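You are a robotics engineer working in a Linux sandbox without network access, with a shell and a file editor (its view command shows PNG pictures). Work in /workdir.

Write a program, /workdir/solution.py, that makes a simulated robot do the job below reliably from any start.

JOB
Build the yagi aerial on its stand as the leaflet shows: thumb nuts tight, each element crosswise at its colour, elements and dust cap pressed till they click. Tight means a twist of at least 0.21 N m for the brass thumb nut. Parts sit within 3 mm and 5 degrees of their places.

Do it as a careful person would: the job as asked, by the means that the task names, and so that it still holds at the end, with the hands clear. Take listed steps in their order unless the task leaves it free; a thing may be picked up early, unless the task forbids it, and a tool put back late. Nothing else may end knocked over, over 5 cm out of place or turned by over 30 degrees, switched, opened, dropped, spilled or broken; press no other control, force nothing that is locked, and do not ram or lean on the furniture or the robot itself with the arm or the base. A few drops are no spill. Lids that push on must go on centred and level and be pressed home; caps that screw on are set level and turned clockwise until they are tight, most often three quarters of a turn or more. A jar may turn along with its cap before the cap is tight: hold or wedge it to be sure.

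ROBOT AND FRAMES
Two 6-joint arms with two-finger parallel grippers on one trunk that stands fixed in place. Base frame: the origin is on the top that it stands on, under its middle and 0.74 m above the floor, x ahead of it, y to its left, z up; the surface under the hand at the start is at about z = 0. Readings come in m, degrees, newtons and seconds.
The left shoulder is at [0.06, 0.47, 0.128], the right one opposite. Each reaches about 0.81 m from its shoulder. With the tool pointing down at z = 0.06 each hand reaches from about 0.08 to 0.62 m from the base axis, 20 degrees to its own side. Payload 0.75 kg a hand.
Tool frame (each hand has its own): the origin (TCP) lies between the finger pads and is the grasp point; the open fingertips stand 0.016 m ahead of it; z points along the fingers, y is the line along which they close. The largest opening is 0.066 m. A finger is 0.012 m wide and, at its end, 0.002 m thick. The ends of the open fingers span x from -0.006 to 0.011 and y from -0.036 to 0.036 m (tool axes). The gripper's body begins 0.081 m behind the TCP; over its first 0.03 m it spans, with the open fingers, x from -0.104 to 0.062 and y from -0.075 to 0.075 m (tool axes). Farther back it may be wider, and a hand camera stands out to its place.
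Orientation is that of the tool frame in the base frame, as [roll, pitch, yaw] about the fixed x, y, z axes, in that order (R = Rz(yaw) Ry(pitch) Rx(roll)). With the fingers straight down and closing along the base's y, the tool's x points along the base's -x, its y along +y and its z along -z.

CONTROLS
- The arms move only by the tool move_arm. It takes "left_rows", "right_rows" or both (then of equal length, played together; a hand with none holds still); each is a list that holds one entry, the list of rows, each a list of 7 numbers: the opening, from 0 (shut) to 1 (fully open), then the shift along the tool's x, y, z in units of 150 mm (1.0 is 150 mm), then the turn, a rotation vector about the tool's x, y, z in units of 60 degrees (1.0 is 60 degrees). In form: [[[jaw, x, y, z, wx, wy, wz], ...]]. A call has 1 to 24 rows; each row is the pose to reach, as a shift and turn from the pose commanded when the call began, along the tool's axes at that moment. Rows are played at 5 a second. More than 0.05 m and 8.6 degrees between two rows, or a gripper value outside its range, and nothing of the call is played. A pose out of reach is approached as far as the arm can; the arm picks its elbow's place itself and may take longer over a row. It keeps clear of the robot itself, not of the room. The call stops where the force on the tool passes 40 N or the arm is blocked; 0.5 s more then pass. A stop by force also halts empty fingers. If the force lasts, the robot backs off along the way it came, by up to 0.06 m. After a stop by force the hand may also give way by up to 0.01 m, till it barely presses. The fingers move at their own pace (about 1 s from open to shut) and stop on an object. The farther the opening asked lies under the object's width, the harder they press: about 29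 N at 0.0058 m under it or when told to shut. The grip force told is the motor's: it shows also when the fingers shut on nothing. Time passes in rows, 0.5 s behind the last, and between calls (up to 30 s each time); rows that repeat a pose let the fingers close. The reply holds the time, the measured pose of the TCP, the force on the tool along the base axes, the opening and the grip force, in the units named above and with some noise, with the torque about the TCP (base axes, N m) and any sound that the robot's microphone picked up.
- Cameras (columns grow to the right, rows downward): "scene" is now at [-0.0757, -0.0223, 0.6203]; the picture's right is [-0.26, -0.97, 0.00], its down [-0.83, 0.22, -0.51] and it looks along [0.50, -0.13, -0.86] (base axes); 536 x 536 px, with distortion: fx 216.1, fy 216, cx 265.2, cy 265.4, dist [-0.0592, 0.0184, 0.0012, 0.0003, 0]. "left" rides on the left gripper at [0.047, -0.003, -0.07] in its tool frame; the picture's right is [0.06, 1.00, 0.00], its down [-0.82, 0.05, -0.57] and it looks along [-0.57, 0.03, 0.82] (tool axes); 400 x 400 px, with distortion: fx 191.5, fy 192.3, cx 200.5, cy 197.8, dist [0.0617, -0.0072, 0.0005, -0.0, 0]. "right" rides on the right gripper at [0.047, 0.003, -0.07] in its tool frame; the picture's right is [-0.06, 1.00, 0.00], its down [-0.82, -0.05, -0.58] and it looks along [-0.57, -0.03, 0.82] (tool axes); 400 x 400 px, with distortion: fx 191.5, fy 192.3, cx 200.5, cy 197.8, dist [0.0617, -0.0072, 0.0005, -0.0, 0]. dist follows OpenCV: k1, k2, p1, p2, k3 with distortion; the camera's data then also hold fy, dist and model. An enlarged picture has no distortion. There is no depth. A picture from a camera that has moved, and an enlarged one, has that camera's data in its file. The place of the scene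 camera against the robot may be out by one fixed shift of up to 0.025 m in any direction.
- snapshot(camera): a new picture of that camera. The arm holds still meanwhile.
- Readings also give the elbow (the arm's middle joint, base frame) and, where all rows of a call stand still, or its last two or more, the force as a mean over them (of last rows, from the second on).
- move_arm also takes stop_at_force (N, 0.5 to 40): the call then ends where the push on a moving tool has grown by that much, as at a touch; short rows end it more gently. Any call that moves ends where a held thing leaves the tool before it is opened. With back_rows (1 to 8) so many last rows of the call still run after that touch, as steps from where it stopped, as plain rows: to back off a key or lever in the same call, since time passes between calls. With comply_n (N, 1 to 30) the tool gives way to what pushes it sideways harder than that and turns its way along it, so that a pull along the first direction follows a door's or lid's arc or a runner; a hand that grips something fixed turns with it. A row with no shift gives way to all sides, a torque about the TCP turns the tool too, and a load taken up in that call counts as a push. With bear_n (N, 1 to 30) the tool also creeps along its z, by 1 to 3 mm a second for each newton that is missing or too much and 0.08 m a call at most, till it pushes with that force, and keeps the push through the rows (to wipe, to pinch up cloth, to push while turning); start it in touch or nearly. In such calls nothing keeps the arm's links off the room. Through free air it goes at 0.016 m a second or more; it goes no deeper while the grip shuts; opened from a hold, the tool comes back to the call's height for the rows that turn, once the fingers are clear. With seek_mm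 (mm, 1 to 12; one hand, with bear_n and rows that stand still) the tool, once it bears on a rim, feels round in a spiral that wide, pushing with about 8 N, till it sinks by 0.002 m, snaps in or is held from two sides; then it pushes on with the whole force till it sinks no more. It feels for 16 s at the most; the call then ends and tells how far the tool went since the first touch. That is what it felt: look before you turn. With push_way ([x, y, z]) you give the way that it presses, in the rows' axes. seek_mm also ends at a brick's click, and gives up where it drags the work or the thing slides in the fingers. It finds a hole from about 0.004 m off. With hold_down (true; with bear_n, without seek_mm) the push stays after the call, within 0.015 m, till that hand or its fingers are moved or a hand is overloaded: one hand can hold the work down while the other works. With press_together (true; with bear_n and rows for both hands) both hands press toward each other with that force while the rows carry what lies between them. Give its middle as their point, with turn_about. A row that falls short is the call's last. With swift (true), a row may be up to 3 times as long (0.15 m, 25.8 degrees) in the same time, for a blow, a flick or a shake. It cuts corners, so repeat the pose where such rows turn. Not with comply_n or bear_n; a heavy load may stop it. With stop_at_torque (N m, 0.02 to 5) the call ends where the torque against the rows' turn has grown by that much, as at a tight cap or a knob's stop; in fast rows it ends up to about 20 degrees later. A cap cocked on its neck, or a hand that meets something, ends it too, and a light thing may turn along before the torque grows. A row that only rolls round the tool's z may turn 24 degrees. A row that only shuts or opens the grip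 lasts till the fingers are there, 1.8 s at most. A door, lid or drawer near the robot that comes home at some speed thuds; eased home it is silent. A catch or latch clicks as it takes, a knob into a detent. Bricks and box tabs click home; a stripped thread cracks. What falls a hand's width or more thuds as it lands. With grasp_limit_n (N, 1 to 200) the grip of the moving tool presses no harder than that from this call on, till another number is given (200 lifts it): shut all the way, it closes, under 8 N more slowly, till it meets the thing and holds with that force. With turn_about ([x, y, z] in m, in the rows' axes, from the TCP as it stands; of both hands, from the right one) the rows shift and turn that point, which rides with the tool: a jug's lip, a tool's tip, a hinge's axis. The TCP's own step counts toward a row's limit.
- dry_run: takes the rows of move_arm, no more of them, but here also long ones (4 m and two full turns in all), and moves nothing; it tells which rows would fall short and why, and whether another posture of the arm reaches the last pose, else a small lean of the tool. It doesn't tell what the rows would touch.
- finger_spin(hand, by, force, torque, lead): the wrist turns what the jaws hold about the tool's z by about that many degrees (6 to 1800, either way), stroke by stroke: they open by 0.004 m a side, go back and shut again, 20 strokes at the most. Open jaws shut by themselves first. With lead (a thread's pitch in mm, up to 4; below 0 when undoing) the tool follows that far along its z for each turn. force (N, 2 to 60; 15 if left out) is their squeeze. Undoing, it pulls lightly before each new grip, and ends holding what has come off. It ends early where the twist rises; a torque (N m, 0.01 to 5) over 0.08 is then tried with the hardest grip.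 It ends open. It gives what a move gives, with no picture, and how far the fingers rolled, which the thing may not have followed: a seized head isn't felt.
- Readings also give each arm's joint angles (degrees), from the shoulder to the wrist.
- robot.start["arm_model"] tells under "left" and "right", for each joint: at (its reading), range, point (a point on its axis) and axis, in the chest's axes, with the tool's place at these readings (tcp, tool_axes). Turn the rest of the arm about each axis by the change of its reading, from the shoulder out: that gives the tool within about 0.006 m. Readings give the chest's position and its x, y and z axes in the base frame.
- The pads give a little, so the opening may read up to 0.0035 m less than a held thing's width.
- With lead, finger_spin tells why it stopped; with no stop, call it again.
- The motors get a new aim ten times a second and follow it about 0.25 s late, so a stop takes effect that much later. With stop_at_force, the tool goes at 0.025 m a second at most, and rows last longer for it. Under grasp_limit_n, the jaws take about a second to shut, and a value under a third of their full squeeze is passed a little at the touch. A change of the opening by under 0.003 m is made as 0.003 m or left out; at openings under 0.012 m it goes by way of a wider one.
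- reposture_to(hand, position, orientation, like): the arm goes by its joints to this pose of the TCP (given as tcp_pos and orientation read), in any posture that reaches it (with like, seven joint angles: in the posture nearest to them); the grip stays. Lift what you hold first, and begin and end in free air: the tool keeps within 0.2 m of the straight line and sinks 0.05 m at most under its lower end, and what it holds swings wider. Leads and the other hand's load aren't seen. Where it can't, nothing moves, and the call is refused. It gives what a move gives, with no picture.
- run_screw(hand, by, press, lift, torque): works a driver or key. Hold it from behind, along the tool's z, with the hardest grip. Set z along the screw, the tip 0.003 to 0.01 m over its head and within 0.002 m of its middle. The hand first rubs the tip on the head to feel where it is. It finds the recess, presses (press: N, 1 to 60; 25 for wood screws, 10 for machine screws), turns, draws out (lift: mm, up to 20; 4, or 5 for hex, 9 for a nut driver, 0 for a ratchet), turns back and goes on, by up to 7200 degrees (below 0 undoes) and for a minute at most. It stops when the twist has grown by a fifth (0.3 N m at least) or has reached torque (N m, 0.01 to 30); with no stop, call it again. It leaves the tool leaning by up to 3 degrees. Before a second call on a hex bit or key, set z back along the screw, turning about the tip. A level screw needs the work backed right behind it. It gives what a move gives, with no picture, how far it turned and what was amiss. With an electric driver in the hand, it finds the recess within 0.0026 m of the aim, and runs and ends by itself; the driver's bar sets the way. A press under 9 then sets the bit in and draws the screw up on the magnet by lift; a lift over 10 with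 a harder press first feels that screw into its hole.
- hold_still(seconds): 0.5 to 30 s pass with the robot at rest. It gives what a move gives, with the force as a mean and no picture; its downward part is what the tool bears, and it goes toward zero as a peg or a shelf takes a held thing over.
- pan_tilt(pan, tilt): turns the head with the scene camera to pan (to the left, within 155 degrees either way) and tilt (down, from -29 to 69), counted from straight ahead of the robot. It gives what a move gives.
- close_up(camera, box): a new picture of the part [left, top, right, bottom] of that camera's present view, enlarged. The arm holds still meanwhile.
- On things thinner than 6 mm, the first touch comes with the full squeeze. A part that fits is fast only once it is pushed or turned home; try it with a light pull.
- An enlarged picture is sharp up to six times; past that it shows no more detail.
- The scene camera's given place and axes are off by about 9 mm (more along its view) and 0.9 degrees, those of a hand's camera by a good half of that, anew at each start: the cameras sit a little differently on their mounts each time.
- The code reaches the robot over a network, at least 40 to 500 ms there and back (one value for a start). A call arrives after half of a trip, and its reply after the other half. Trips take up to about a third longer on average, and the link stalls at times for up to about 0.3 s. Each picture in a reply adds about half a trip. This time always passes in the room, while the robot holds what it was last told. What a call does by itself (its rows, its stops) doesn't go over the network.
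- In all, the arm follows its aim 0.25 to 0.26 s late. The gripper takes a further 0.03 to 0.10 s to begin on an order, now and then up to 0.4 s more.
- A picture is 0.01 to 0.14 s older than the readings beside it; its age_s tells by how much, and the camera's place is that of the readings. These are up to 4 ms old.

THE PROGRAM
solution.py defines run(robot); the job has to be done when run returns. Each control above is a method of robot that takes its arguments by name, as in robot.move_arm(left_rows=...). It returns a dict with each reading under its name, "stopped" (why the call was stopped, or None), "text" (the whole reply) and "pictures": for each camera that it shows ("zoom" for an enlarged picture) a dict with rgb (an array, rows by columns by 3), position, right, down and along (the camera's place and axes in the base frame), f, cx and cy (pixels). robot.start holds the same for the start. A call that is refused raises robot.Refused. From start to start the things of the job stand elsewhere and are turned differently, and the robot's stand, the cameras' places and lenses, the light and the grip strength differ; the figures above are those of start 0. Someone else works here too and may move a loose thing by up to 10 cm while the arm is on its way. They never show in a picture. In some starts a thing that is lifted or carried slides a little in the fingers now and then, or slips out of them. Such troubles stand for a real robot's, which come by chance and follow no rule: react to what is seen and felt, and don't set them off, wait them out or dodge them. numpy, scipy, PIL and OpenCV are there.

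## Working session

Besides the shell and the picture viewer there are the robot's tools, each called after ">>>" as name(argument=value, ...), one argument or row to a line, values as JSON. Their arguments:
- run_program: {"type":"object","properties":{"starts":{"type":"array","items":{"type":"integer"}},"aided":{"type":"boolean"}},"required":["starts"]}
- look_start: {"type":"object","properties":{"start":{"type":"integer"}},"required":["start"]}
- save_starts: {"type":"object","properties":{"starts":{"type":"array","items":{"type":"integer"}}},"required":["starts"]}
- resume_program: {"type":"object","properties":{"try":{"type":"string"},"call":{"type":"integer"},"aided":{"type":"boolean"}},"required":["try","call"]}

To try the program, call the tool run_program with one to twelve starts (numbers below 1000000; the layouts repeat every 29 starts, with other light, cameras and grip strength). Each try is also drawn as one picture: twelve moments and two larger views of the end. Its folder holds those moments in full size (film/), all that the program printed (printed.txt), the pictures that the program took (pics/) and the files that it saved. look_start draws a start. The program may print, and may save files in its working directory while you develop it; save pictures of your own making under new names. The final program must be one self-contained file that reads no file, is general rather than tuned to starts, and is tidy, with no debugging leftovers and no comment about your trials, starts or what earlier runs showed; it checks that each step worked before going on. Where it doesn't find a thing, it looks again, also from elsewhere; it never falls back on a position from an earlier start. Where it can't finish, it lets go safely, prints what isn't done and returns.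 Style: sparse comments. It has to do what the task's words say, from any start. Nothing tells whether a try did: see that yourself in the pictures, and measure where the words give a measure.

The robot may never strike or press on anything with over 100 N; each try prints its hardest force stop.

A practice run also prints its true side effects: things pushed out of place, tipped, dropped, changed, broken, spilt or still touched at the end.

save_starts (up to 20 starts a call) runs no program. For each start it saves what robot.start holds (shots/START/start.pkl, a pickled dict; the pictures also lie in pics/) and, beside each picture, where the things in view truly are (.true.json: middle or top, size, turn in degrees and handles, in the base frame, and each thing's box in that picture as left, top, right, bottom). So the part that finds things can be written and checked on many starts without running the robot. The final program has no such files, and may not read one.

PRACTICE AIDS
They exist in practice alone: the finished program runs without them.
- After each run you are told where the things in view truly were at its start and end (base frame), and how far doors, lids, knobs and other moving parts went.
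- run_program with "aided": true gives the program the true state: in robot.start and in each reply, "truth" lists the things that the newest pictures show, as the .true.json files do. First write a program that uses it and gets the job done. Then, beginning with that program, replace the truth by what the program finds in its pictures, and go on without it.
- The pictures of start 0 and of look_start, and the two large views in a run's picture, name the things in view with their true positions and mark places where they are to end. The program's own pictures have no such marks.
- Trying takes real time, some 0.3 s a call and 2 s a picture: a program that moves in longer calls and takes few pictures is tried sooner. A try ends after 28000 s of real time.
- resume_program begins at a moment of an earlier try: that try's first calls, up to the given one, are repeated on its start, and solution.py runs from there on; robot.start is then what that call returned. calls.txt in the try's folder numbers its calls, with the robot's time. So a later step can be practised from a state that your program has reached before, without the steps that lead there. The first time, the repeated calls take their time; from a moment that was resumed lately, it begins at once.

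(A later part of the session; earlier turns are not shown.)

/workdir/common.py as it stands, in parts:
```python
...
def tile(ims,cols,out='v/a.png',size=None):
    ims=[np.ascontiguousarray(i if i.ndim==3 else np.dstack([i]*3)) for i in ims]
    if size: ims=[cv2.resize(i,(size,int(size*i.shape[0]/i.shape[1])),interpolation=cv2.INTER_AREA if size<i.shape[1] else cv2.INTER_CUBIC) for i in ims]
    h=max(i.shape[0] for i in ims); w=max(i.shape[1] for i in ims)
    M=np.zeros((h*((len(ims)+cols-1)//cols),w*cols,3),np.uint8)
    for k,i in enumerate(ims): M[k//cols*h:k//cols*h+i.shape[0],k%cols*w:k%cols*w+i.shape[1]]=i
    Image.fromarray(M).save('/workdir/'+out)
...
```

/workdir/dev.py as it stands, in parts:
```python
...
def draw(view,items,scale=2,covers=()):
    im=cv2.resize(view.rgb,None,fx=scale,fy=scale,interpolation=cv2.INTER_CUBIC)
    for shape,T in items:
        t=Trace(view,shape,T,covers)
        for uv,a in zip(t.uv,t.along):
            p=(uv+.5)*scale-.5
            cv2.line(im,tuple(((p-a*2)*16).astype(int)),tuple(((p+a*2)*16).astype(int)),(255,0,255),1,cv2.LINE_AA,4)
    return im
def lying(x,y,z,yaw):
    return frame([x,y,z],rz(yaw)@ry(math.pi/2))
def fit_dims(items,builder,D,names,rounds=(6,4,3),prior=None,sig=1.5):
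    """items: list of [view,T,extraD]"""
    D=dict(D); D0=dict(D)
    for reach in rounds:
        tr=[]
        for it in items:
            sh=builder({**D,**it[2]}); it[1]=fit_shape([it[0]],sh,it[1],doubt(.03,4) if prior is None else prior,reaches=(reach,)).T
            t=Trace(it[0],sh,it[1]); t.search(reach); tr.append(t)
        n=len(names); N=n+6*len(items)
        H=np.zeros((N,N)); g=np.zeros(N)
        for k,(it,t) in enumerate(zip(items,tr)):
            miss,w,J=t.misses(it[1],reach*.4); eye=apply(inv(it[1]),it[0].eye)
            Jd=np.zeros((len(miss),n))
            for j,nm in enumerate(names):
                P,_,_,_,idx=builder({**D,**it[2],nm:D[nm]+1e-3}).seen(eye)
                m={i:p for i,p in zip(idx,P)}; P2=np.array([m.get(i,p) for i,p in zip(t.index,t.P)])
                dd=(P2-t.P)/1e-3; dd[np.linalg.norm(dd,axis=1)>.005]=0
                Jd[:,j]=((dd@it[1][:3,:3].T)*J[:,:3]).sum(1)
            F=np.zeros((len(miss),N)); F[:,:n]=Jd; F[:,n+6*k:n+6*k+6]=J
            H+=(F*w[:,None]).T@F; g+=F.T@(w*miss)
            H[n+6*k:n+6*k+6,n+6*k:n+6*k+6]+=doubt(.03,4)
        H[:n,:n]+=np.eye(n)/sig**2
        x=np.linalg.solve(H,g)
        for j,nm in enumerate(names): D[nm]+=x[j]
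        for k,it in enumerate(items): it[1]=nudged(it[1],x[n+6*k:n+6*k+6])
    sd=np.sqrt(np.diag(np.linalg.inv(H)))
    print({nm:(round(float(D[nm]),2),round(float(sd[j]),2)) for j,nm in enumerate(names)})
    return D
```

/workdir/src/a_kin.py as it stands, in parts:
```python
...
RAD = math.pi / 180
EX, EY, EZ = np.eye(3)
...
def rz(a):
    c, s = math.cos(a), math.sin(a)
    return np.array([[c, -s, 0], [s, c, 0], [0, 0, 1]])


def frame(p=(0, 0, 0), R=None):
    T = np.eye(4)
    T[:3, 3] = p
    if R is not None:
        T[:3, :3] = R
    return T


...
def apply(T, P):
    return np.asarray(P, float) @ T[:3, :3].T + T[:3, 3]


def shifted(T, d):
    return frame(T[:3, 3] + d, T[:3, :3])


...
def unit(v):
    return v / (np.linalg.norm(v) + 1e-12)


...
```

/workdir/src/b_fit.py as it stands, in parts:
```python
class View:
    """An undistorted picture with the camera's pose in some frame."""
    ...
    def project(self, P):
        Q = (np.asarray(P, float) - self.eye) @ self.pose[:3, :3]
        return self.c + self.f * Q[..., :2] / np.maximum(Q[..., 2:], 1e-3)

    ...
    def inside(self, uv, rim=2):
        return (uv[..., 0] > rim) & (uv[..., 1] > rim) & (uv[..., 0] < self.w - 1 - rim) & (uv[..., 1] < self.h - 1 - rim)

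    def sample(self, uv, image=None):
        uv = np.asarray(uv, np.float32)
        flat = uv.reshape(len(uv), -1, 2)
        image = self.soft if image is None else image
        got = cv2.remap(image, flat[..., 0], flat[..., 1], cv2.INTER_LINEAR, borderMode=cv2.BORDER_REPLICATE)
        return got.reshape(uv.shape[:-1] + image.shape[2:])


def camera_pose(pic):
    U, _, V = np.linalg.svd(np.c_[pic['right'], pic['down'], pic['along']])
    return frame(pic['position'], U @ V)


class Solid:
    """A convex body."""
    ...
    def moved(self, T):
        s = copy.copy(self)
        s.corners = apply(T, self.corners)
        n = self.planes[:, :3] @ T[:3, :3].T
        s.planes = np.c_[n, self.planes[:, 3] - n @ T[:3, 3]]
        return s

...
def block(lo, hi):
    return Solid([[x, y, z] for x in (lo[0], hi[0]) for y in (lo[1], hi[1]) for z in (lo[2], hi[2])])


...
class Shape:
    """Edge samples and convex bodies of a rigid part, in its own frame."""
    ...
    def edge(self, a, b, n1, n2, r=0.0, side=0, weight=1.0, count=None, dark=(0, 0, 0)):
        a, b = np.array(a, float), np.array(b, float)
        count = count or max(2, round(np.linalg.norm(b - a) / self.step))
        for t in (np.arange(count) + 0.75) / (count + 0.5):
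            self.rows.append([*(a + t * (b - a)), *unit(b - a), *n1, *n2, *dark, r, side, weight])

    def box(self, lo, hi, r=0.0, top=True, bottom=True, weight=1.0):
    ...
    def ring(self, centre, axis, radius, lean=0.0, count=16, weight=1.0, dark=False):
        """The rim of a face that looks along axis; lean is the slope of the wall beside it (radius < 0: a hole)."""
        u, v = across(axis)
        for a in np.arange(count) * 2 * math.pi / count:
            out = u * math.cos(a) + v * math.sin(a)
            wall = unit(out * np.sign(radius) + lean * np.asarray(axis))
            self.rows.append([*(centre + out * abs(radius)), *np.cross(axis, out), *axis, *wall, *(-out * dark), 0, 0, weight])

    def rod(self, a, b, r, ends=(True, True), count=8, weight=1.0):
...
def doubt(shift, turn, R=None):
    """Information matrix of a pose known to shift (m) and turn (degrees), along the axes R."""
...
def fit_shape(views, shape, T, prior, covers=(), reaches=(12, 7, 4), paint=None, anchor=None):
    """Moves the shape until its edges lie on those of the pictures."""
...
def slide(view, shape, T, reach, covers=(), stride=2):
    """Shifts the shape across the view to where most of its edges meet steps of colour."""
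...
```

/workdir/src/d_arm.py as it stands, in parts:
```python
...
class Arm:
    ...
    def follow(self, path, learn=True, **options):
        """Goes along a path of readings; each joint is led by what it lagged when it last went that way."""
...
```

>>> run_program(
  starts=[0,8,13,16,22,28],
  aided=true,
)

```text
start 0: the program ran to its end; ended at 71 s after 40 calls; force stops 0; side effects: none; picture: runs/012_start0/film.png
truly, at the start (base frame, m): aerial boom middle [0.385, -0.097, 0.01], turned -89.0 degrees; brass thumb nut middle [0.474, 0.193, 0.008], turned -93.0 degrees; brass thumb nut middle [0.426, 0.203, 0.008], turned -92.0 degrees; black reflector middle [0.484, 0.067, 0.006], turned -162.0 degrees; white dipole middle [0.238, 0.036, 0.01], turned -174.0 degrees; red director middle [0.205, 0.267, 0.006], turned -16.0 degrees; red director middle [0.181, 0.387, 0.006], turned 6.0 degrees; red director middle [0.465, -0.242, 0.006], turned -119.0 degrees; yellow director middle [0.315, -0.092, 0.014], turned 40.0 degrees; yellow director middle [0.444, -0.411, 0.006], turned 19.0 degrees; yellow director middle [0.302, -0.364, 0.01], turned -81.0 degrees; blue director middle [0.412, 0.263, 0.006], turned -18.0 degrees; blue director middle [0.387, -0.618, 0.006], turned -147.0 degrees; blue director middle [0.212, -0.305, 0.006], turned -22.0 degrees; blue director middle [0.187, -0.386, 0.006], turned -155.0 degrees; orange dust cap middle [0.502, 0.264, 0.007], turned -65.0 degrees
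truly, at the end (base frame, m): aerial boom middle [0.385, -0.097, 0.01], turned -89.0 degrees; brass thumb nut middle [0.474, 0.193, 0.008], turned -93.0 degrees; brass thumb nut middle [0.426, 0.203, 0.008], turned -92.0 degrees; black reflector middle [0.484, 0.067, 0.006], turned -162.0 degrees; white dipole middle [0.238, 0.036, 0.01], turned -174.0 degrees; red director middle [0.205, 0.267, 0.006], turned -16.0 degrees; red director middle [0.181, 0.387, 0.006], turned 6.0 degrees; red director middle [0.465, -0.242, 0.006], turned -119.0 degrees; yellow director middle [0.315, -0.092, 0.014], turned 40.0 degrees; yellow director middle [0.444, -0.411, 0.006], turned 19.0 degrees; yellow director middle [0.302, -0.364, 0.01], turned -81.0 degrees; yellow director middle [0.133, -0.635, 0.006], turned -114.0 degrees; blue director middle [0.412, 0.263, 0.006], turned -18.0 degrees; blue director middle [0.387, -0.618, 0.006], turned -147.0 degrees; blue director middle [0.212, -0.305, 0.006], turned -22.0 degrees; blue director middle [0.187, -0.386, 0.006], turned -155.0 degrees

start 8: the program ran to its end; ended at 83 s after 45 calls; force stops 0; side effects: none; picture: runs/012_start8/film.png
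truly, at the start (base frame, m): aerial boom middle [0.361, 0.069, 0.01], turned 91.0 degrees; brass thumb nut middle [0.477, 0.375, 0.008], turned -104.0 degrees; brass thumb nut middle [0.417, 0.251, 0.008], turned -177.0 degrees; black reflector middle [0.488, 0.451, 0.006], turned -9.0 degrees; white dipole middle [0.239, 0.189, 0.012], turned 130.0 degrees; red director middle [0.312, 0.555, 0.006], turned -7.0 degrees; red director middle [0.149, 0.046, 0.006], turned 136.0 degrees; red director middle [0.273, -0.538, 0.006], turned 91.0 degrees; yellow director middle [0.184, 0.319, 0.006], turned 70.0 degrees; yellow director middle [0.225, -0.044, 0.006], turned 66.0 degrees; yellow director middle [0.428, -0.552, 0.006], turned -98.0 degrees; yellow director middle [0.131, -0.352, 0.006], turned 71.0 degrees; blue director middle [0.499, 0.311, 0.006], turned 173.0 degrees; blue director middle [0.253, -0.163, 0.014], turned -180.0 degrees; blue director middle [0.297, -0.581, 0.006], turned 161.0 degrees; blue director middle [0.415, -0.336, 0.006], turned -150.0 degrees
truly, at the end (base frame, m): aerial boom middle [0.361, 0.069, 0.01], turned 91.0 degrees; brass thumb nut middle [0.477, 0.375, 0.008], turned -104.0 degrees; brass thumb nut middle [0.417, 0.251, 0.008], turned -177.0 degrees; black reflector middle [0.488, 0.451, 0.006], turned -9.0 degrees; white dipole middle [0.239, 0.189, 0.012], turned 130.0 degrees; red director middle [0.149, 0.046, 0.006], turned 136.0 degrees; red director middle [0.273, -0.538, 0.006], turned 91.0 degrees; yellow director middle [0.184, 0.319, 0.006], turned 70.0 degrees; yellow director middle [0.225, -0.044, 0.006], turned 66.0 degrees; yellow director middle [0.428, -0.552, 0.006], turned -98.0 degrees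; yellow director middle [0.131, -0.352, 0.006], turned 71.0 degrees; blue director middle [0.499, 0.311, 0.006], turned 173.0 degrees; blue director middle [0.253, -0.163, 0.014], turned -180.0 degrees; blue director middle [0.297, -0.581, 0.006], turned 161.0 degrees; blue director middle [0.415, -0.336, 0.006], turned -150.0 degrees; orange dust cap middle [0.363, 0.404, 0.007], turned -16.0 degrees

start 13: the program ran to its end; ended at 66 s after 41 calls; force stops 0; side effects: none; picture: runs/012_start13/film.png
truly, at the start (base frame, m): aerial boom middle [0.143, 0.092, 0.01], turned 97.0 degrees; brass thumb nut middle [0.458, 0.308, 0.008], turned 144.0 degrees; brass thumb nut middle [0.391, 0.389, 0.008], turned -166.0 degrees; black reflector middle [0.568, 0.569, 0.006], turned -62.0 degrees; white dipole middle [0.308, 0.137, 0.016], turned 28.0 degrees; red director middle [0.406, 0.497, 0.006], turned 25.0 degrees; red director middle [0.246, 0.266, 0.011], turned 180.0 degrees; red director middle [0.434, 0.047, 0.006], turned -72.0 degrees; yellow director middle [0.392, 0.288, 0.006], turned -13.0 degrees; yellow director middle [0.48, -0.139, 0.006], turned -120.0 degrees; yellow director middle [0.488, -0.236, 0.006], turned 96.0 degrees; yellow director middle [0.357, -0.217, 0.006], turned -116.0 degrees; blue director middle [0.322, 0.686, 0.006], turned 74.0 degrees; blue director middle [0.422, 0.188, 0.006], turned 118.0 degrees; blue director middle [0.338, -0.009, 0.007], turned -30.0 degrees; blue director middle [0.176, -0.381, 0.006], turned -121.0 degrees
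truly, at the end (base frame, m): aerial boom middle [0.143, 0.092, 0.01], turned 97.0 degrees; brass thumb nut middle [0.458, 0.308, 0.008], turned 144.0 degrees; brass thumb nut middle [0.391, 0.389, 0.008], turned -166.0 degrees; black reflector middle [0.568, 0.569, 0.006], turned -62.0 degrees; white dipole middle [0.308, 0.137, 0.016], turned 28.0 degrees; red director middle [0.406, 0.497, 0.006], turned 25.0 degrees; red director middle [0.246, 0.266, 0.011], turned 180.0 degrees; red director middle [0.434, 0.047, 0.006], turned -72.0 degrees; yellow director middle [0.392, 0.288, 0.006], turned -13.0 degrees; yellow director middle [0.48, -0.139, 0.006], turned -120.0 degrees; yellow director middle [0.488, -0.236, 0.006], turned 96.0 degrees; yellow director middle [0.357, -0.217, 0.006], turned -116.0 degrees; blue director middle [0.322, 0.686, 0.006], turned 74.0 degrees; blue director middle [0.422, 0.188, 0.006], turned 118.0 degrees; blue director middle [0.338, -0.009, 0.007], turned -30.0 degrees; blue director middle [0.176, -0.381, 0.006], turned -121.0 degrees

start 16: the program ran to its end; ended at 43 s after 30 calls; force stops 0; side effects: none; picture: runs/012_start16/film.png
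truly, at the start (base frame, m): aerial boom middle [0.381, 0.098, 0.01], turned -90.0 degrees; brass thumb nut middle [0.397, 0.419, 0.008], turned 81.0 degrees; brass thumb nut middle [0.463, 0.516, 0.008], turned 50.0 degrees; black reflector middle [0.302, 0.37, 0.007], turned 43.0 degrees; white dipole middle [0.602, 0.324, 0.008], turned -10.0 degrees; red director middle [0.366, 0.558, 0.006], turned 51.0 degrees; red director middle [0.323, 0.183, 0.014], turned 15.0 degrees; red director middle [0.298, -0.115, 0.014], turned -148.0 degrees; yellow director middle [0.169, 0.308, 0.006], turned -129.0 degrees; yellow director middle [0.383, -0.228, 0.006], turned 62.0 degrees; yellow director middle [0.075, -0.154, 0.006], turned -44.0 degrees; yellow director middle [0.337, -0.406, 0.006], turned -76.0 degrees; blue director middle [0.329, 0.289, 0.013], turned 0.0 degrees; blue director middle [0.132, -0.292, 0.006], turned 54.0 degrees; blue director middle [0.482, 0.096, 0.006], turned -36.0 degrees; blue director middle [0.412, -0.354, 0.006], turned -120.0 degrees
truly, at the end (base frame, m): aerial boom middle [0.381, 0.098, 0.01], turned -90.0 degrees; brass thumb nut middle [0.397, 0.419, 0.008], turned 81.0 degrees; brass thumb nut middle [0.463, 0.516, 0.008], turned 50.0 degrees; black reflector middle [0.302, 0.37, 0.007], turned 43.0 degrees; white dipole middle [0.602, 0.324, 0.008], turned -10.0 degrees; red director middle [0.323, 0.183, 0.014], turned 15.0 degrees; red director middle [0.298, -0.115, 0.014], turned -148.0 degrees; yellow director middle [0.169, 0.308, 0.006], turned -129.0 degrees; yellow director middle [0.383, -0.228, 0.006], turned 62.0 degrees; yellow director middle [0.075, -0.154, 0.006], turned -44.0 degrees; yellow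 director middle [0.337, -0.406, 0.006], turned -76.0 degrees; blue director middle [0.329, 0.289, 0.013], turned 0.0 degrees; blue director middle [0.132, -0.292, 0.006], turned 54.0 degrees; blue director middle [0.482, 0.096, 0.006], turned -36.0 degrees; blue director middle [0.412, -0.354, 0.006], turned -120.0 degrees; left element block middle [0.29, 0.485, 0.01], turned -90.0 degrees

start 22: the program ran to its end; ended at 71 s after 50 calls; force stops 0; side effects: none; picture: runs/012_start22/film.png
truly, at the start (base frame, m): aerial boom middle [0.433, -0.015, 0.01], turned -81.0 degrees; brass thumb nut middle [0.428, 0.381, 0.008], turned 19.0 degrees; brass thumb nut middle [0.464, 0.468, 0.008], turned 176.0 degrees; black reflector middle [0.332, 0.684, 0.006], turned 134.0 degrees; white dipole middle [0.284, 0.176, 0.016], turned -136.0 degrees; red director middle [0.246, 0.323, 0.01], turned 172.0 degrees; red director middle [0.095, 0.136, 0.006], turned -80.0 degrees; red director middle [0.402, -0.491, 0.006], turned 174.0 degrees; yellow director middle [0.346, 0.303, 0.006], turned -40.0 degrees; yellow director middle [0.173, 0.137, 0.006], turned -5.0 degrees; yellow director middle [0.194, -0.416, 0.006], turned -142.0 degrees; yellow director middle [0.253, -0.502, 0.006], turned -109.0 degrees; blue director middle [0.211, 0.45, 0.006], turned -106.0 degrees; blue director middle [0.147, -0.329, 0.006], turned 50.0 degrees; blue director middle [0.241, -0.045, 0.009], turned -180.0 degrees; blue director middle [0.127, -0.234, 0.006], turned -103.0 degrees
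truly, at the end (base frame, m): aerial boom middle [0.433, -0.015, 0.01], turned -81.0 degrees; brass thumb nut middle [0.428, 0.381, 0.008], turned 19.0 degrees; black reflector middle [0.332, 0.684, 0.006], turned 134.0 degrees; white dipole middle [0.284, 0.176, 0.016], turned -136.0 degrees; red director middle [0.246, 0.323, 0.01], turned 172.0 degrees; red director middle [0.095, 0.136, 0.006], turned -80.0 degrees; red director middle [0.402, -0.491, 0.006], turned 174.0 degrees; yellow director middle [0.346, 0.303, 0.006], turned -40.0 degrees; yellow director middle [0.173, 0.137, 0.006], turned -5.0 degrees; yellow director middle [0.194, -0.416, 0.006], turned -142.0 degrees; yellow director middle [0.253, -0.502, 0.006], turned -109.0 degrees; blue director middle [0.147, -0.329, 0.006], turned 50.0 degrees; blue director middle [0.241, -0.045, 0.009], turned -180.0 degrees; blue director middle [0.127, -0.234, 0.006], turned -103.0 degrees; orange dust cap middle [0.413, 0.44, 0.007], turned 93.0 degrees; left element block middle [0.29, 0.485, 0.01], turned -90.0 degrees

start 28: the program ran to its end; ended at 95 s after 47 calls; force stops 0; side effects: none; picture: runs/012_start28/film.png
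truly, at the start (base frame, m): aerial boom middle [0.435, -0.029, 0.01], turned -100.0 degrees; brass thumb nut middle [0.493, 0.285, 0.008], turned 32.0 degrees; brass thumb nut middle [0.41, 0.272, 0.008], turned -11.0 degrees; black reflector middle [0.123, 0.338, 0.006], turned -28.0 degrees; white dipole middle [0.332, 0.241, 0.014], turned 0.0 degrees; red director middle [0.154, 0.19, 0.006], turned 92.0 degrees; red director middle [0.319, 0.002, 0.014], turned 9.0 degrees; red director middle [0.457, -0.359, 0.006], turned -119.0 degrees; yellow director middle [0.348, 0.16, 0.006], turned 156.0 degrees; yellow director middle [0.358, -0.313, 0.006], turned -89.0 degrees; yellow director middle [0.436, -0.568, 0.006], turned 33.0 degrees; yellow director middle [0.186, -0.418, 0.006], turned -109.0 degrees; blue director middle [0.186, -0.017, 0.006], turned -167.0 degrees; blue director middle [0.288, -0.102, 0.014], turned 171.0 degrees; blue director middle [0.383, -0.433, 0.006], turned -69.0 degrees; blue director middle [0.343, -0.23, 0.009], turned 4.0 degrees
truly, at the end (base frame, m): aerial boom middle [0.435, -0.029, 0.01], turned -100.0 degrees; brass thumb nut middle [0.493, 0.285, 0.008], turned 32.0 degrees; brass thumb nut middle [0.41, 0.272, 0.008], turned -11.0 degrees; black reflector middle [0.123, 0.338, 0.006], turned -28.0 degrees; white dipole middle [0.332, 0.241, 0.014], turned 0.0 degrees; red director middle [0.154, 0.19, 0.006], turned 92.0 degrees; red director middle [0.319, 0.002, 0.014], turned 9.0 degrees; red director middle [0.457, -0.359, 0.006], turned -119.0 degrees; yellow director middle [0.348, 0.16, 0.006], turned 156.0 degrees; yellow director middle [0.358, -0.313, 0.006], turned -89.0 degrees; yellow director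 middle [0.436, -0.568, 0.006], turned 33.0 degrees; yellow director middle [0.186, -0.418, 0.006], turned -109.0 degrees; blue director middle [0.186, -0.017, 0.006], turned -167.0 degrees; blue director middle [0.288, -0.102, 0.014], turned 171.0 degrees; blue director middle [0.383, -0.433, 0.006], turned -69.0 degrees; blue director middle [0.343, -0.23, 0.009], turned 4.0 degrees
```

```bash
cd /workdir
cat > t.py <<'E'
from dev import *
ims=[]
for s in (0,8,13,22,28):
    o=pickle.load(open(f'runs/012_start{s}/out.pkl','rb'))
    ims+=[x['z']['rgb'] for x in o if x['name']=='white']
    print(s,[x['name'] for x in o if x['name']!='scene'],[x['t'] for x in o if x['name']=='white'][:1])
tile(ims[:16],4,size=390)
E
python3 t.py
```

```text
0 ['white', 'white', 'white', 'white', 'brass'] [{'name': 'white dipole', 'centre': [0.238, 0.036, 0.01], 'size': [0.016, 0.06, 0.043], 'yaw': -174.0, 'tilt': 79, 'foot_top_z': [-0.002, 0.022]}]
8 ['white', 'white', 'white', 'white', 'orange', 'orange', 'brass'] [{'name': 'white dipole', 'centre': [0.239, 0.189, 0.012], 'size': [0.016, 0.06, 0.043], 'yaw': 130.0, 'tilt': 86, 'foot_top_z': [-0.006, 0.03]}]
13 ['white', 'white', 'white', 'white', 'brass', 'brass'] [{'name': 'white dipole', 'centre': [0.308, 0.137, 0.016], 'size': [0.016, 0.06, 0.043], 'yaw': 28.0, 'tilt': 90, 'foot_top_z': [0.008, 0.024]}]
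22 ['white', 'white', 'white', 'white', 'orange', 'orange', 'brass', 'brass', 'black'] [{'name': 'white dipole', 'centre': [0.284, 0.176, 0.016], 'size': [0.016, 0.06, 0.043], 'yaw': -136.0, 'tilt': 90, 'foot_top_z': [0.008, 0.024]}]
28 ['white', 'white', 'white', 'white', 'orange', 'orange', 'black'] [{'name': 'white dipole', 'centre': [0.332, 0.241, 0.014], 'size': [0.016, 0.06, 0.043], 'yaw': 0.0, 'tilt': 76, 'foot_top_z': [-0.009, 0.037]}]
```

View /workdir/v/a.png

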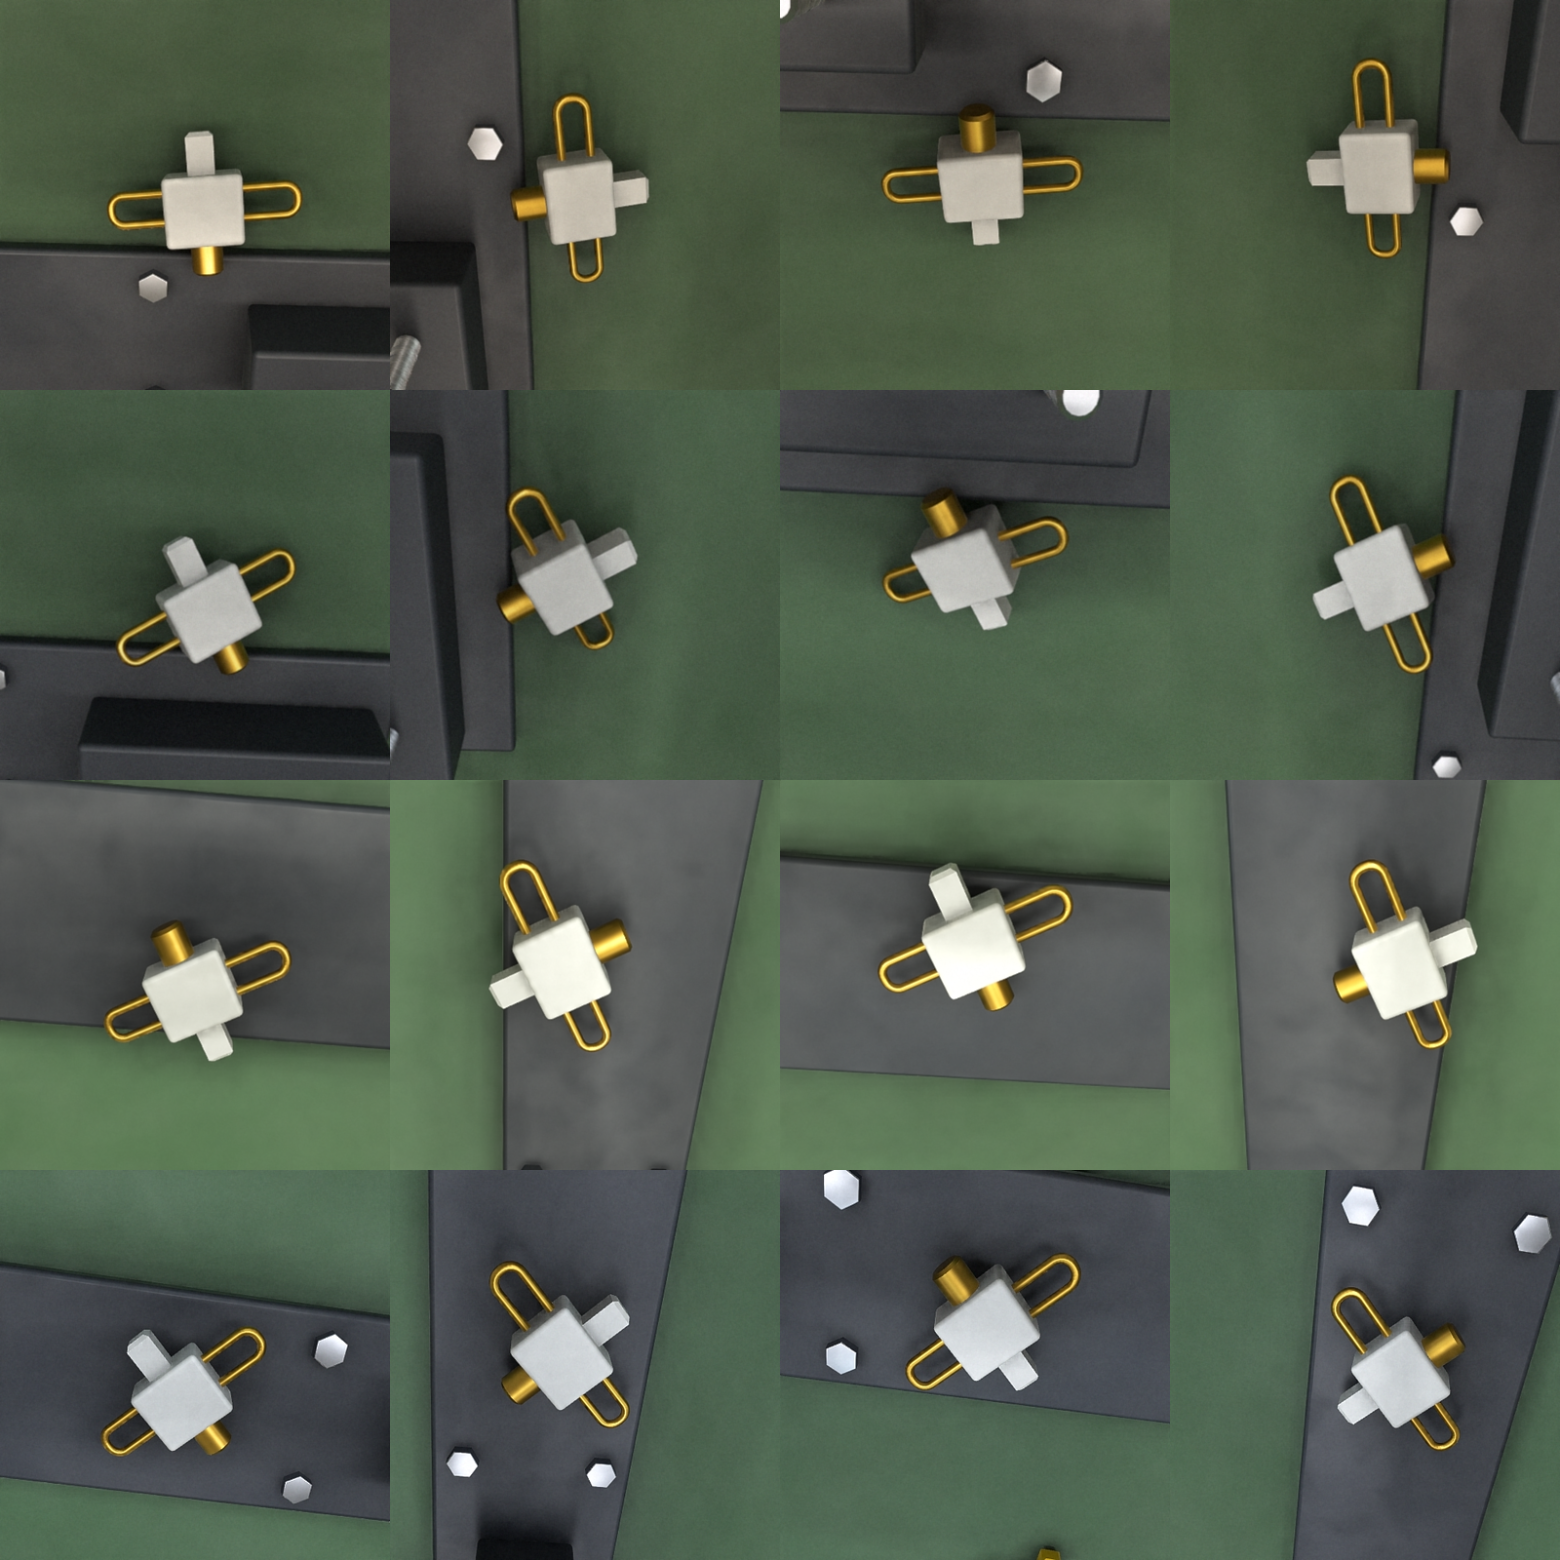

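```bash
cd /workdir; cp src/c_parts.py c_parts_old.py; cat > src/c_parts.py <<'E'


MM = 0.001
STUDS = (0.0, 0.055)
SOCKETS = 0.1 + 0.03 * np.arange(13)
ORDER = ['black', 'white'] + ['red'] * 3 + ['yellow'] * 4 + ['blue'] * 4
SEAT = 0.06
PEG = 0.012


def mm(*values):
    return np.array(values, float) * MM


def pegged(thick, wide, high, round_=0.6, peg=12.0):
    """A body on a square peg. Origin under the body, z toward the head, y along the rod."""
    s = Shape(1.3 * MM)
    s.box(mm(-thick / 2, -wide / 2, 0), mm(thick / 2, wide / 2, high), round_ * MM)
    s.box(mm(-4, -4, 1.1 - peg), mm(4, 4, 0), top=False, bottom=False)
    for k in range(4):
        n, u = rz(k * math.pi / 2)[:, :2].T
        slope, neck, tip = unit(n - EZ), mm(0, 0, 1.1 - peg), mm(0, 0, -peg)
        s.edge((n - u) * 4 * MM + neck, (n + u) * 4 * MM + neck, n, slope, count=4)
        s.edge((n - u) * 2.9 * MM + tip, (n + u) * 2.9 * MM + tip, -EZ, slope, count=4)
    return s


def element_shape(span, wide=17.9, high=20.4, level=4.8, peg=12.0, r=1.1):
    s = pegged(12, wide, high, peg=peg)
    for side in (-1, 1):
        s.rod(mm(0, side * wide / 2, level), mm(0, side * span / 2, level), r * MM, (False, True), weight=0.6)
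    return s


def dipole_shape(wide=24.0, high=22.0, level=9.0, bend=4.5, span=58.0, r=1.0, plug=5.0, top=31.0, peg=12.0):
    s = pegged(16, wide, high, 1.0, peg)
    s.rod(mm(0, 0, high), mm(0, 0, top), plug * MM, (False, True), count=16)
    for side in (-1, 1):
        arc = [mm(0, side * (span / 2 - bend + bend * math.sin(a)), level + bend * math.cos(a)) for a in np.linspace(0, math.pi, 5)]
        wire = [mm(0, side * wide / 2, level + bend), *arc, mm(0, side * wide / 2, level - bend)]
        for a, b in zip(wire, wire[1:]):
            s.rod(a, b, r * MM, (False, False), weight=0.5)
    return s


def nut_shape(r=15.0, high=15.0, hole=4.3):
    """Origin in the middle of the underside."""
    s = Shape(1.5 * MM)
    s.rod(mm(0, 0, 0), mm(0, 0, high), r * MM, count=56)
    s.ring(mm(0, 0, high), EZ, -hole * MM, count=24, dark=True)
    return s


def cap_shape(r=8.0, high=14.0, bevel=1.0):
    s = Shape(1.0 * MM)
    s.rod(mm(0, 0, 0), mm(0, 0, high - bevel), r * MM, count=40)
    s.ring(mm(0, 0, high), EZ, (r - bevel) * MM, lean=1.0, count=32, weight=0.6)
    s.solids.append(Solid(s.solids.pop().corners * [1, 1, high / (high - bevel)]))
    return s


def boom_shape(end=17.0, hole=4.2, deep=1.4, bore=4.4, sunk=1.2, mark=10.0, inner=6.0, skirt=12.0, first=100.0, second=55.0):
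    """Origin on the top face at the outer stud hole, x toward the far end."""
    s = Shape(5 * MM)
    s.box(mm(-end, -11, -20), mm(490 - end, 11, 0), 0.5 * MM)
    s.solids = [block(mm(-end, -11, -20), mm(490 - end, 11, -1.6))]
    for x in (0, second):
        s.ring(mm(x, 0, -sunk), EZ, -bore * MM, count=20, dark=True)
    for k in range(13):
        c = mm(first + 30 * k, 0, 0)
        for j in range(4):
            n, u = rz(j * math.pi / 2)[:, :2].T
            a, b = (c + ((n + e * u) * hole - EZ * deep) * MM for e in (-1, 1))
            s.edge(a, b, unit(EZ - n), -n, count=4, dark=-n)
        w = 0.3 if ORDER[k] == 'white' else 1.0
        for side in (-1, 1):
            s.edge(c + mm(-mark, side * inner, 0), c + mm(mark, side * inner, 0), EZ, EZ, count=4, weight=w / 2)
            for e in (-mark, mark):
                s.edge(c + mm(e, side * inner, 0), c + mm(e, side * 11, 0), EZ, EZ, count=2, weight=w)
                s.edge(c + mm(e, side * 11, 0), c + mm(e, side * 11, -skirt), side * EY, side * EY, count=3, weight=w)
    return s


def stand_shape(wide=34.5, near=-26.3, far=483.0, thick=8.2, b0=-18.4, b1=75.8, bw=17.6, r0=379.2, r1=408.3, stud=72.3, sr=3.5,
                bolt1=108.4, bolt2=453.8, bolty=24.15, second=55.0):
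    """Origin on the bench under the outer stud, x toward the rest block."""
    s = Shape(5 * MM)
    s.box(mm(near, -wide, 0), mm(far, wide, thick), MM)
    s.box(mm(b0, -bw, thick), mm(b1, bw, 40), MM)
    s.box(mm(r0, -bw, thick), mm(r1, bw, 40), MM)
    s.step = 2.5 * MM
    for x in (0, second):
        s.rod(mm(x, 0, 40), mm(x, 0, stud), sr * MM, count=12, weight=1.5)
    for x in (bolt1, bolt2):
        for y in (-bolty, bolty):
            s.ring(mm(x, y, 12), EZ, 4.6 * MM, count=12)
            s.solids.append(block(mm(x - 4.5, y - 4.5, thick), mm(x + 4.5, y + 4.5, 11.5)))
    return s


def box_shape(length, width, height):
    s = Shape(5 * MM)
    s.box([-length / 2, -width / 2, 0], [length / 2, width / 2, height], MM)
    return s


def finger_shape(width, gap=0.4, back=-3.0, thick=2.0):
    """Outline of the fingertips as the hand's camera sees it."""
    s = Shape(1.0 * MM)
    for side in (-1, 1):
        def at(x, y, z):
            return (mm(x, y, z) + EY * width / 2) * [1, side, 1]
        near, far, outer = at(7, gap, 16), at(back, gap, 16), at(7, gap + thick, 16)
        s.edge(near, far, -side * EY, -side * EY, count=10, dark=side * EY)
        s.edge(far, far + 0.35 * (at(-26.8, 7, -54) - far), -side * EY, -side * EY, count=20, dark=side * EY)
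        s.edge(outer, outer + 0.35 * (at(19, 26, -40) - outer), EX, EX, count=20, dark=-side * EY)
    return s


def finger_solids(width):
    """The two fingers at this opening, in the tool frame."""
    hull = np.array([[7, 0, 16], [-3, 0, 16], [7, 2.3, 16], [-3, 2.3, 16], [19, 4, -40], [19, 27, -40],
                     [-28, 6, -56], [-22, 33, -56], [23, 4, -56], [23, 33, -56]]) * MM
    return [Solid((hull + EY * width / 2) * [1, side, 1]) for side in (-1, 1)]


def joined(*placed):
    s = Shape(0)
    for shape, T in placed:
        t = np.array(shape.rows)
        t[:, :3] = apply(T, t[:, :3])
        for k in (3, 6, 9, 12):
            t[:, k:k + 3] = t[:, k:k + 3] @ T[:3, :3].T
        s.rows += t.tolist()
        s.solids += [x.moved(T) for x in shape.solids]
    return s
E
python3 - <<'E'
p='/workdir/dev.py'; s=open(p).read()
s=s.replace("builder({**D,**it[2]})","builder(**{**D,**it[2]})").replace("builder({**D,**it[2],nm:D[nm]+1e-3})","builder(**{**D,**it[2],nm:D[nm]+1e-3})")
s=s.replace("    D=dict(D); D0=dict(D)\n","    import inspect\n    D={**{k:p.default for k,p in inspect.signature(builder).parameters.items() if k in names},**D}\n")
open(p,'w').write(s)
E
cat > t.py <<'E'
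from dev import *
def views(name):
    for s in (0,8,13,16,22,28):
        for x in pickle.load(open(f'runs/012_start{s}/out.pkl','rb')):
            if x['name']==name: yield s,x,View(x['z'],camera_pose(x['z']))
ims=[]
for name,b,names in (('white',dipole_shape,'wide high level bend span r plug top peg'),('brass',nut_shape,'high hole'),('orange',cap_shape,'high bevel')):
    sh=b(); items=[]
    for s,x,v in views(name):
        if name=='white' and s in(8,28): continue
        c=np.array(x['t']['centre']); C=[]
        for yaw in (range(0,360,10) if name=='white' else [0]):
          for dz in (-.015,0,.015):
            T=lying(*c,yaw*RAD)@frame([0,0,-.01]) if name=='white' else frame([*c[:2],0])
            C.append(slide(v,sh,shifted(T,[0,0,dz]),120,stride=3))
        C.sort(key=lambda c:-c[1])
        F=max((fit_shape([v],sh,T,doubt(.02,6)) for T,_ in C[:3]),key=lambda f:f.score)
        print(name,s,round(F.score,2),end='; ')
        if F.score>.55: items.append([v,F.T,{}])
    D=fit_dims(items,b,{},names.split())
    ims+=[draw(v,[(b(**D),T)],1) for v,T,_ in items[:4]]
tile(ims,4)
E
time python3 t.py
```

```text
white 0 0.65; white 0 0.64; white 0 0.69; white 0 0.65; white 13 0.66; white 13 0.67; white 13 0.68; white 13 0.65; white 22 0.7; white 22 0.69; white 22 0.63; white 22 0.67; {'wide': (23.74, 0.11), 'high': (20.74, 0.09), 'level': (9.16, 0.05), 'bend': (4.45, 0.02), 'span': (58.05, 0.25), 'r': (0.45, 0.01), 'plug': (4.88, 0.03), 'top': (29.77, 0.14), 'peg': (12.09, 0.06)}
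brass 0 0.77; brass 8 0.76; brass 13 0.77; brass 13 0.78; brass 16 0.76; brass 16 0.77; brass 22 0.77; brass 22 0.79; {'high': (9.55, 0.24), 'hole': (4.37, 0.02)}
orange 8 0.77; orange 8 0.8; orange 22 0.76; orange 22 0.81; orange 28 0.78; orange 28 0.82; {'high': (11.45, 0.45), 'bevel': (0.04, 0.03)}
real	0m31.327s
user	0m31.940s
sys	0m2.551s
```

View /workdir/v/a.png

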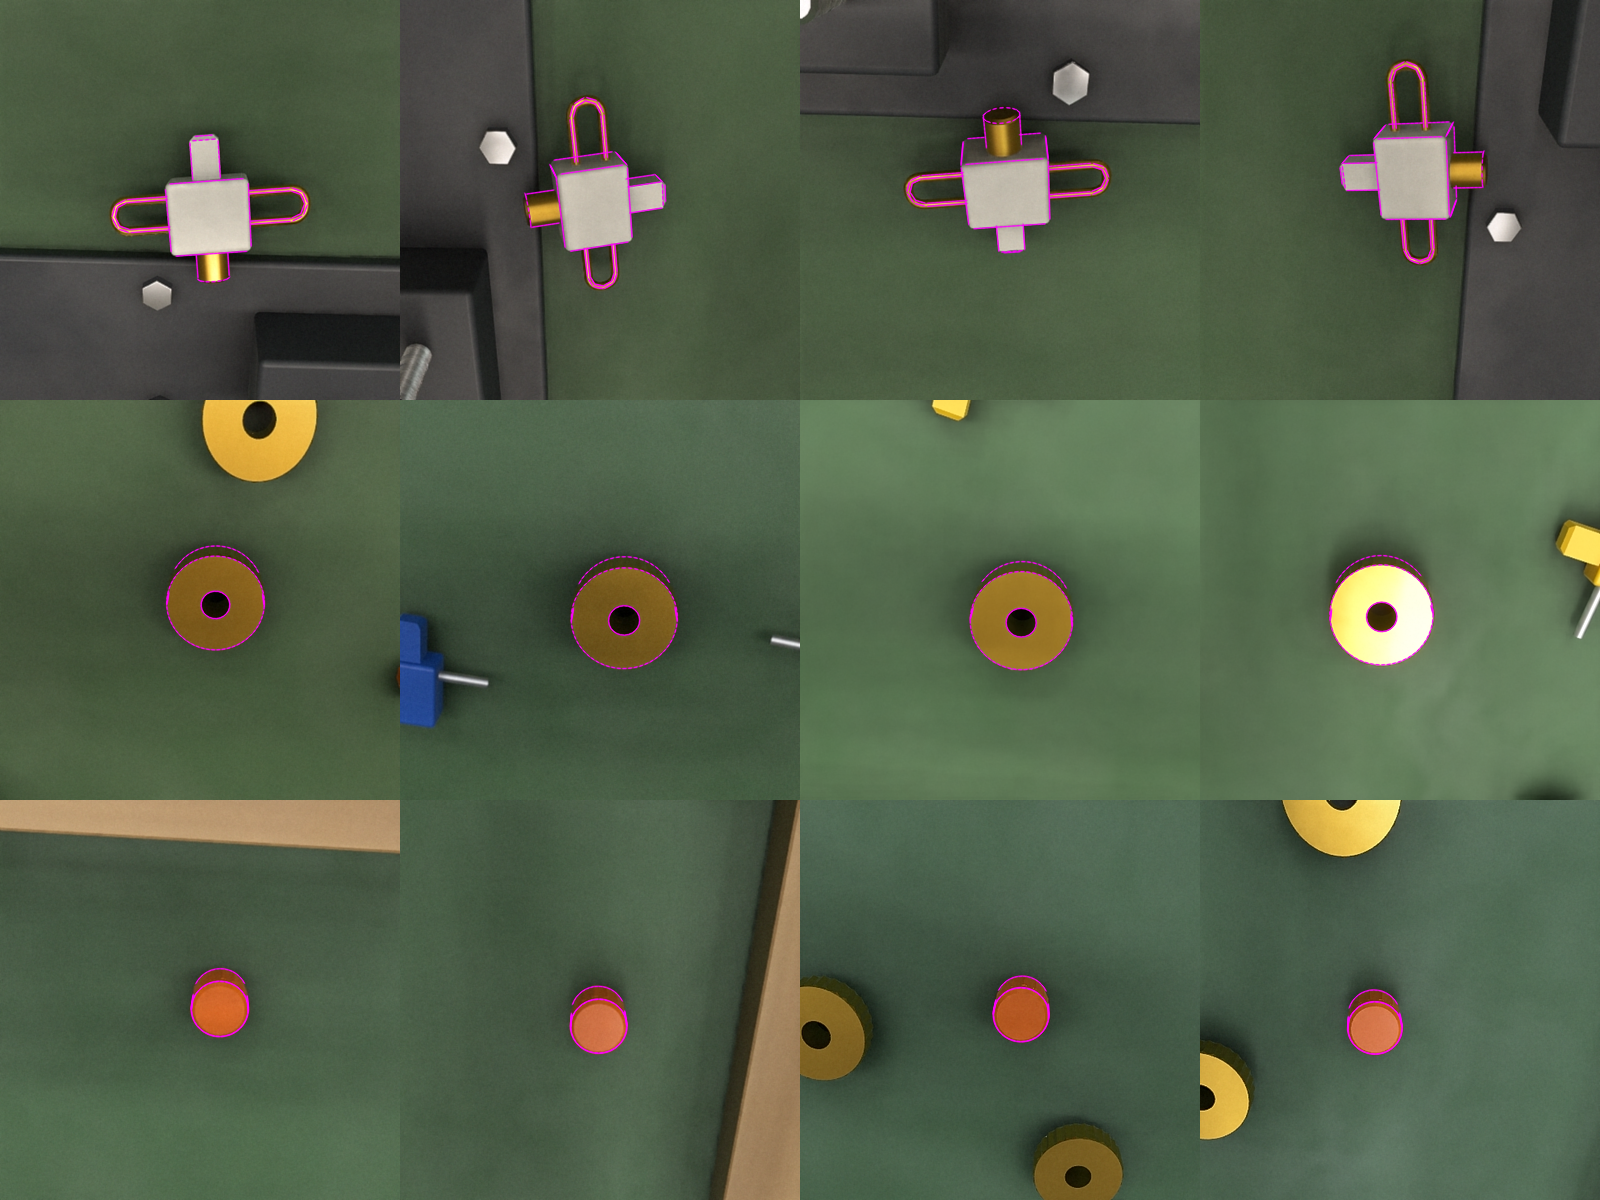

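```bash
cd /workdir; sed -i 's/def dipole_shape(wide=24.0, high=22.0, level=9.0, bend=4.5, span=58.0, r=1.0, plug=5.0, top=31.0, peg=12.0)/def dipole_shape(wide=23.9, high=20.9, level=9.2, bend=4.5, span=58.4, r=0.65, plug=4.95, top=30.0, peg=12.2)/; s/level=4.8, peg=12.0, r=1.1)/level=4.8, peg=12.2, r=0.8)/; s/def cap_shape(r=8.0, high=14.0, bevel=1.0)/def cap_shape(r=8.0, high=14.0, bevel=0.8)/; s/hole=4.3):/hole=4.37):/' src/c_parts.py
cat > t.py <<'E'
from dev import *
ims=[]
for s in (8,13,16,28):
    o=[x for x in pickle.load(open(f'runs/012_start{s}/out.pkl','rb')) if x['name']=='scene']
    V=[View(x['z'],camera_pose(x['z'])) for x in o]
    X,Y=np.meshgrid(np.arange(.72,-.03,-.002),np.arange(.8,-.8,-.002),indexing='ij'); P=np.dstack([X,Y,0*X])
    im=np.zeros(X.shape+(3,),np.uint8)
    for v in V[::-1]:
        uv=v.project(P); m=v.inside(uv); im[m]=v.sample(uv)[m]
    ims.append(im)
tile(ims,2)
for s in (0,8,13,16,22,28):
    th=pickle.load(open(f'runs/012_start{s}/things.pkl','rb'))
    print(s,[(t['name'][:9],t['centre'],t['size'],t['yaw']) for t in th.values() if not any(w in t['name'] for w in('director','nut','dipole','reflector','cap','boom'))])
E
python3 t.py
```

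```text
0 [('right ele', [0.29, -0.495, 0.01], [0.224, 0.06, 0.02], -90.0)]
8 []
13 []
16 [('left elem', [0.29, 0.485, 0.01], [0.192, 0.06, 0.02], -90.0)]
22 [('left elem', [0.29, 0.485, 0.01], [0.192, 0.06, 0.02], -90.0)]
28 []
```

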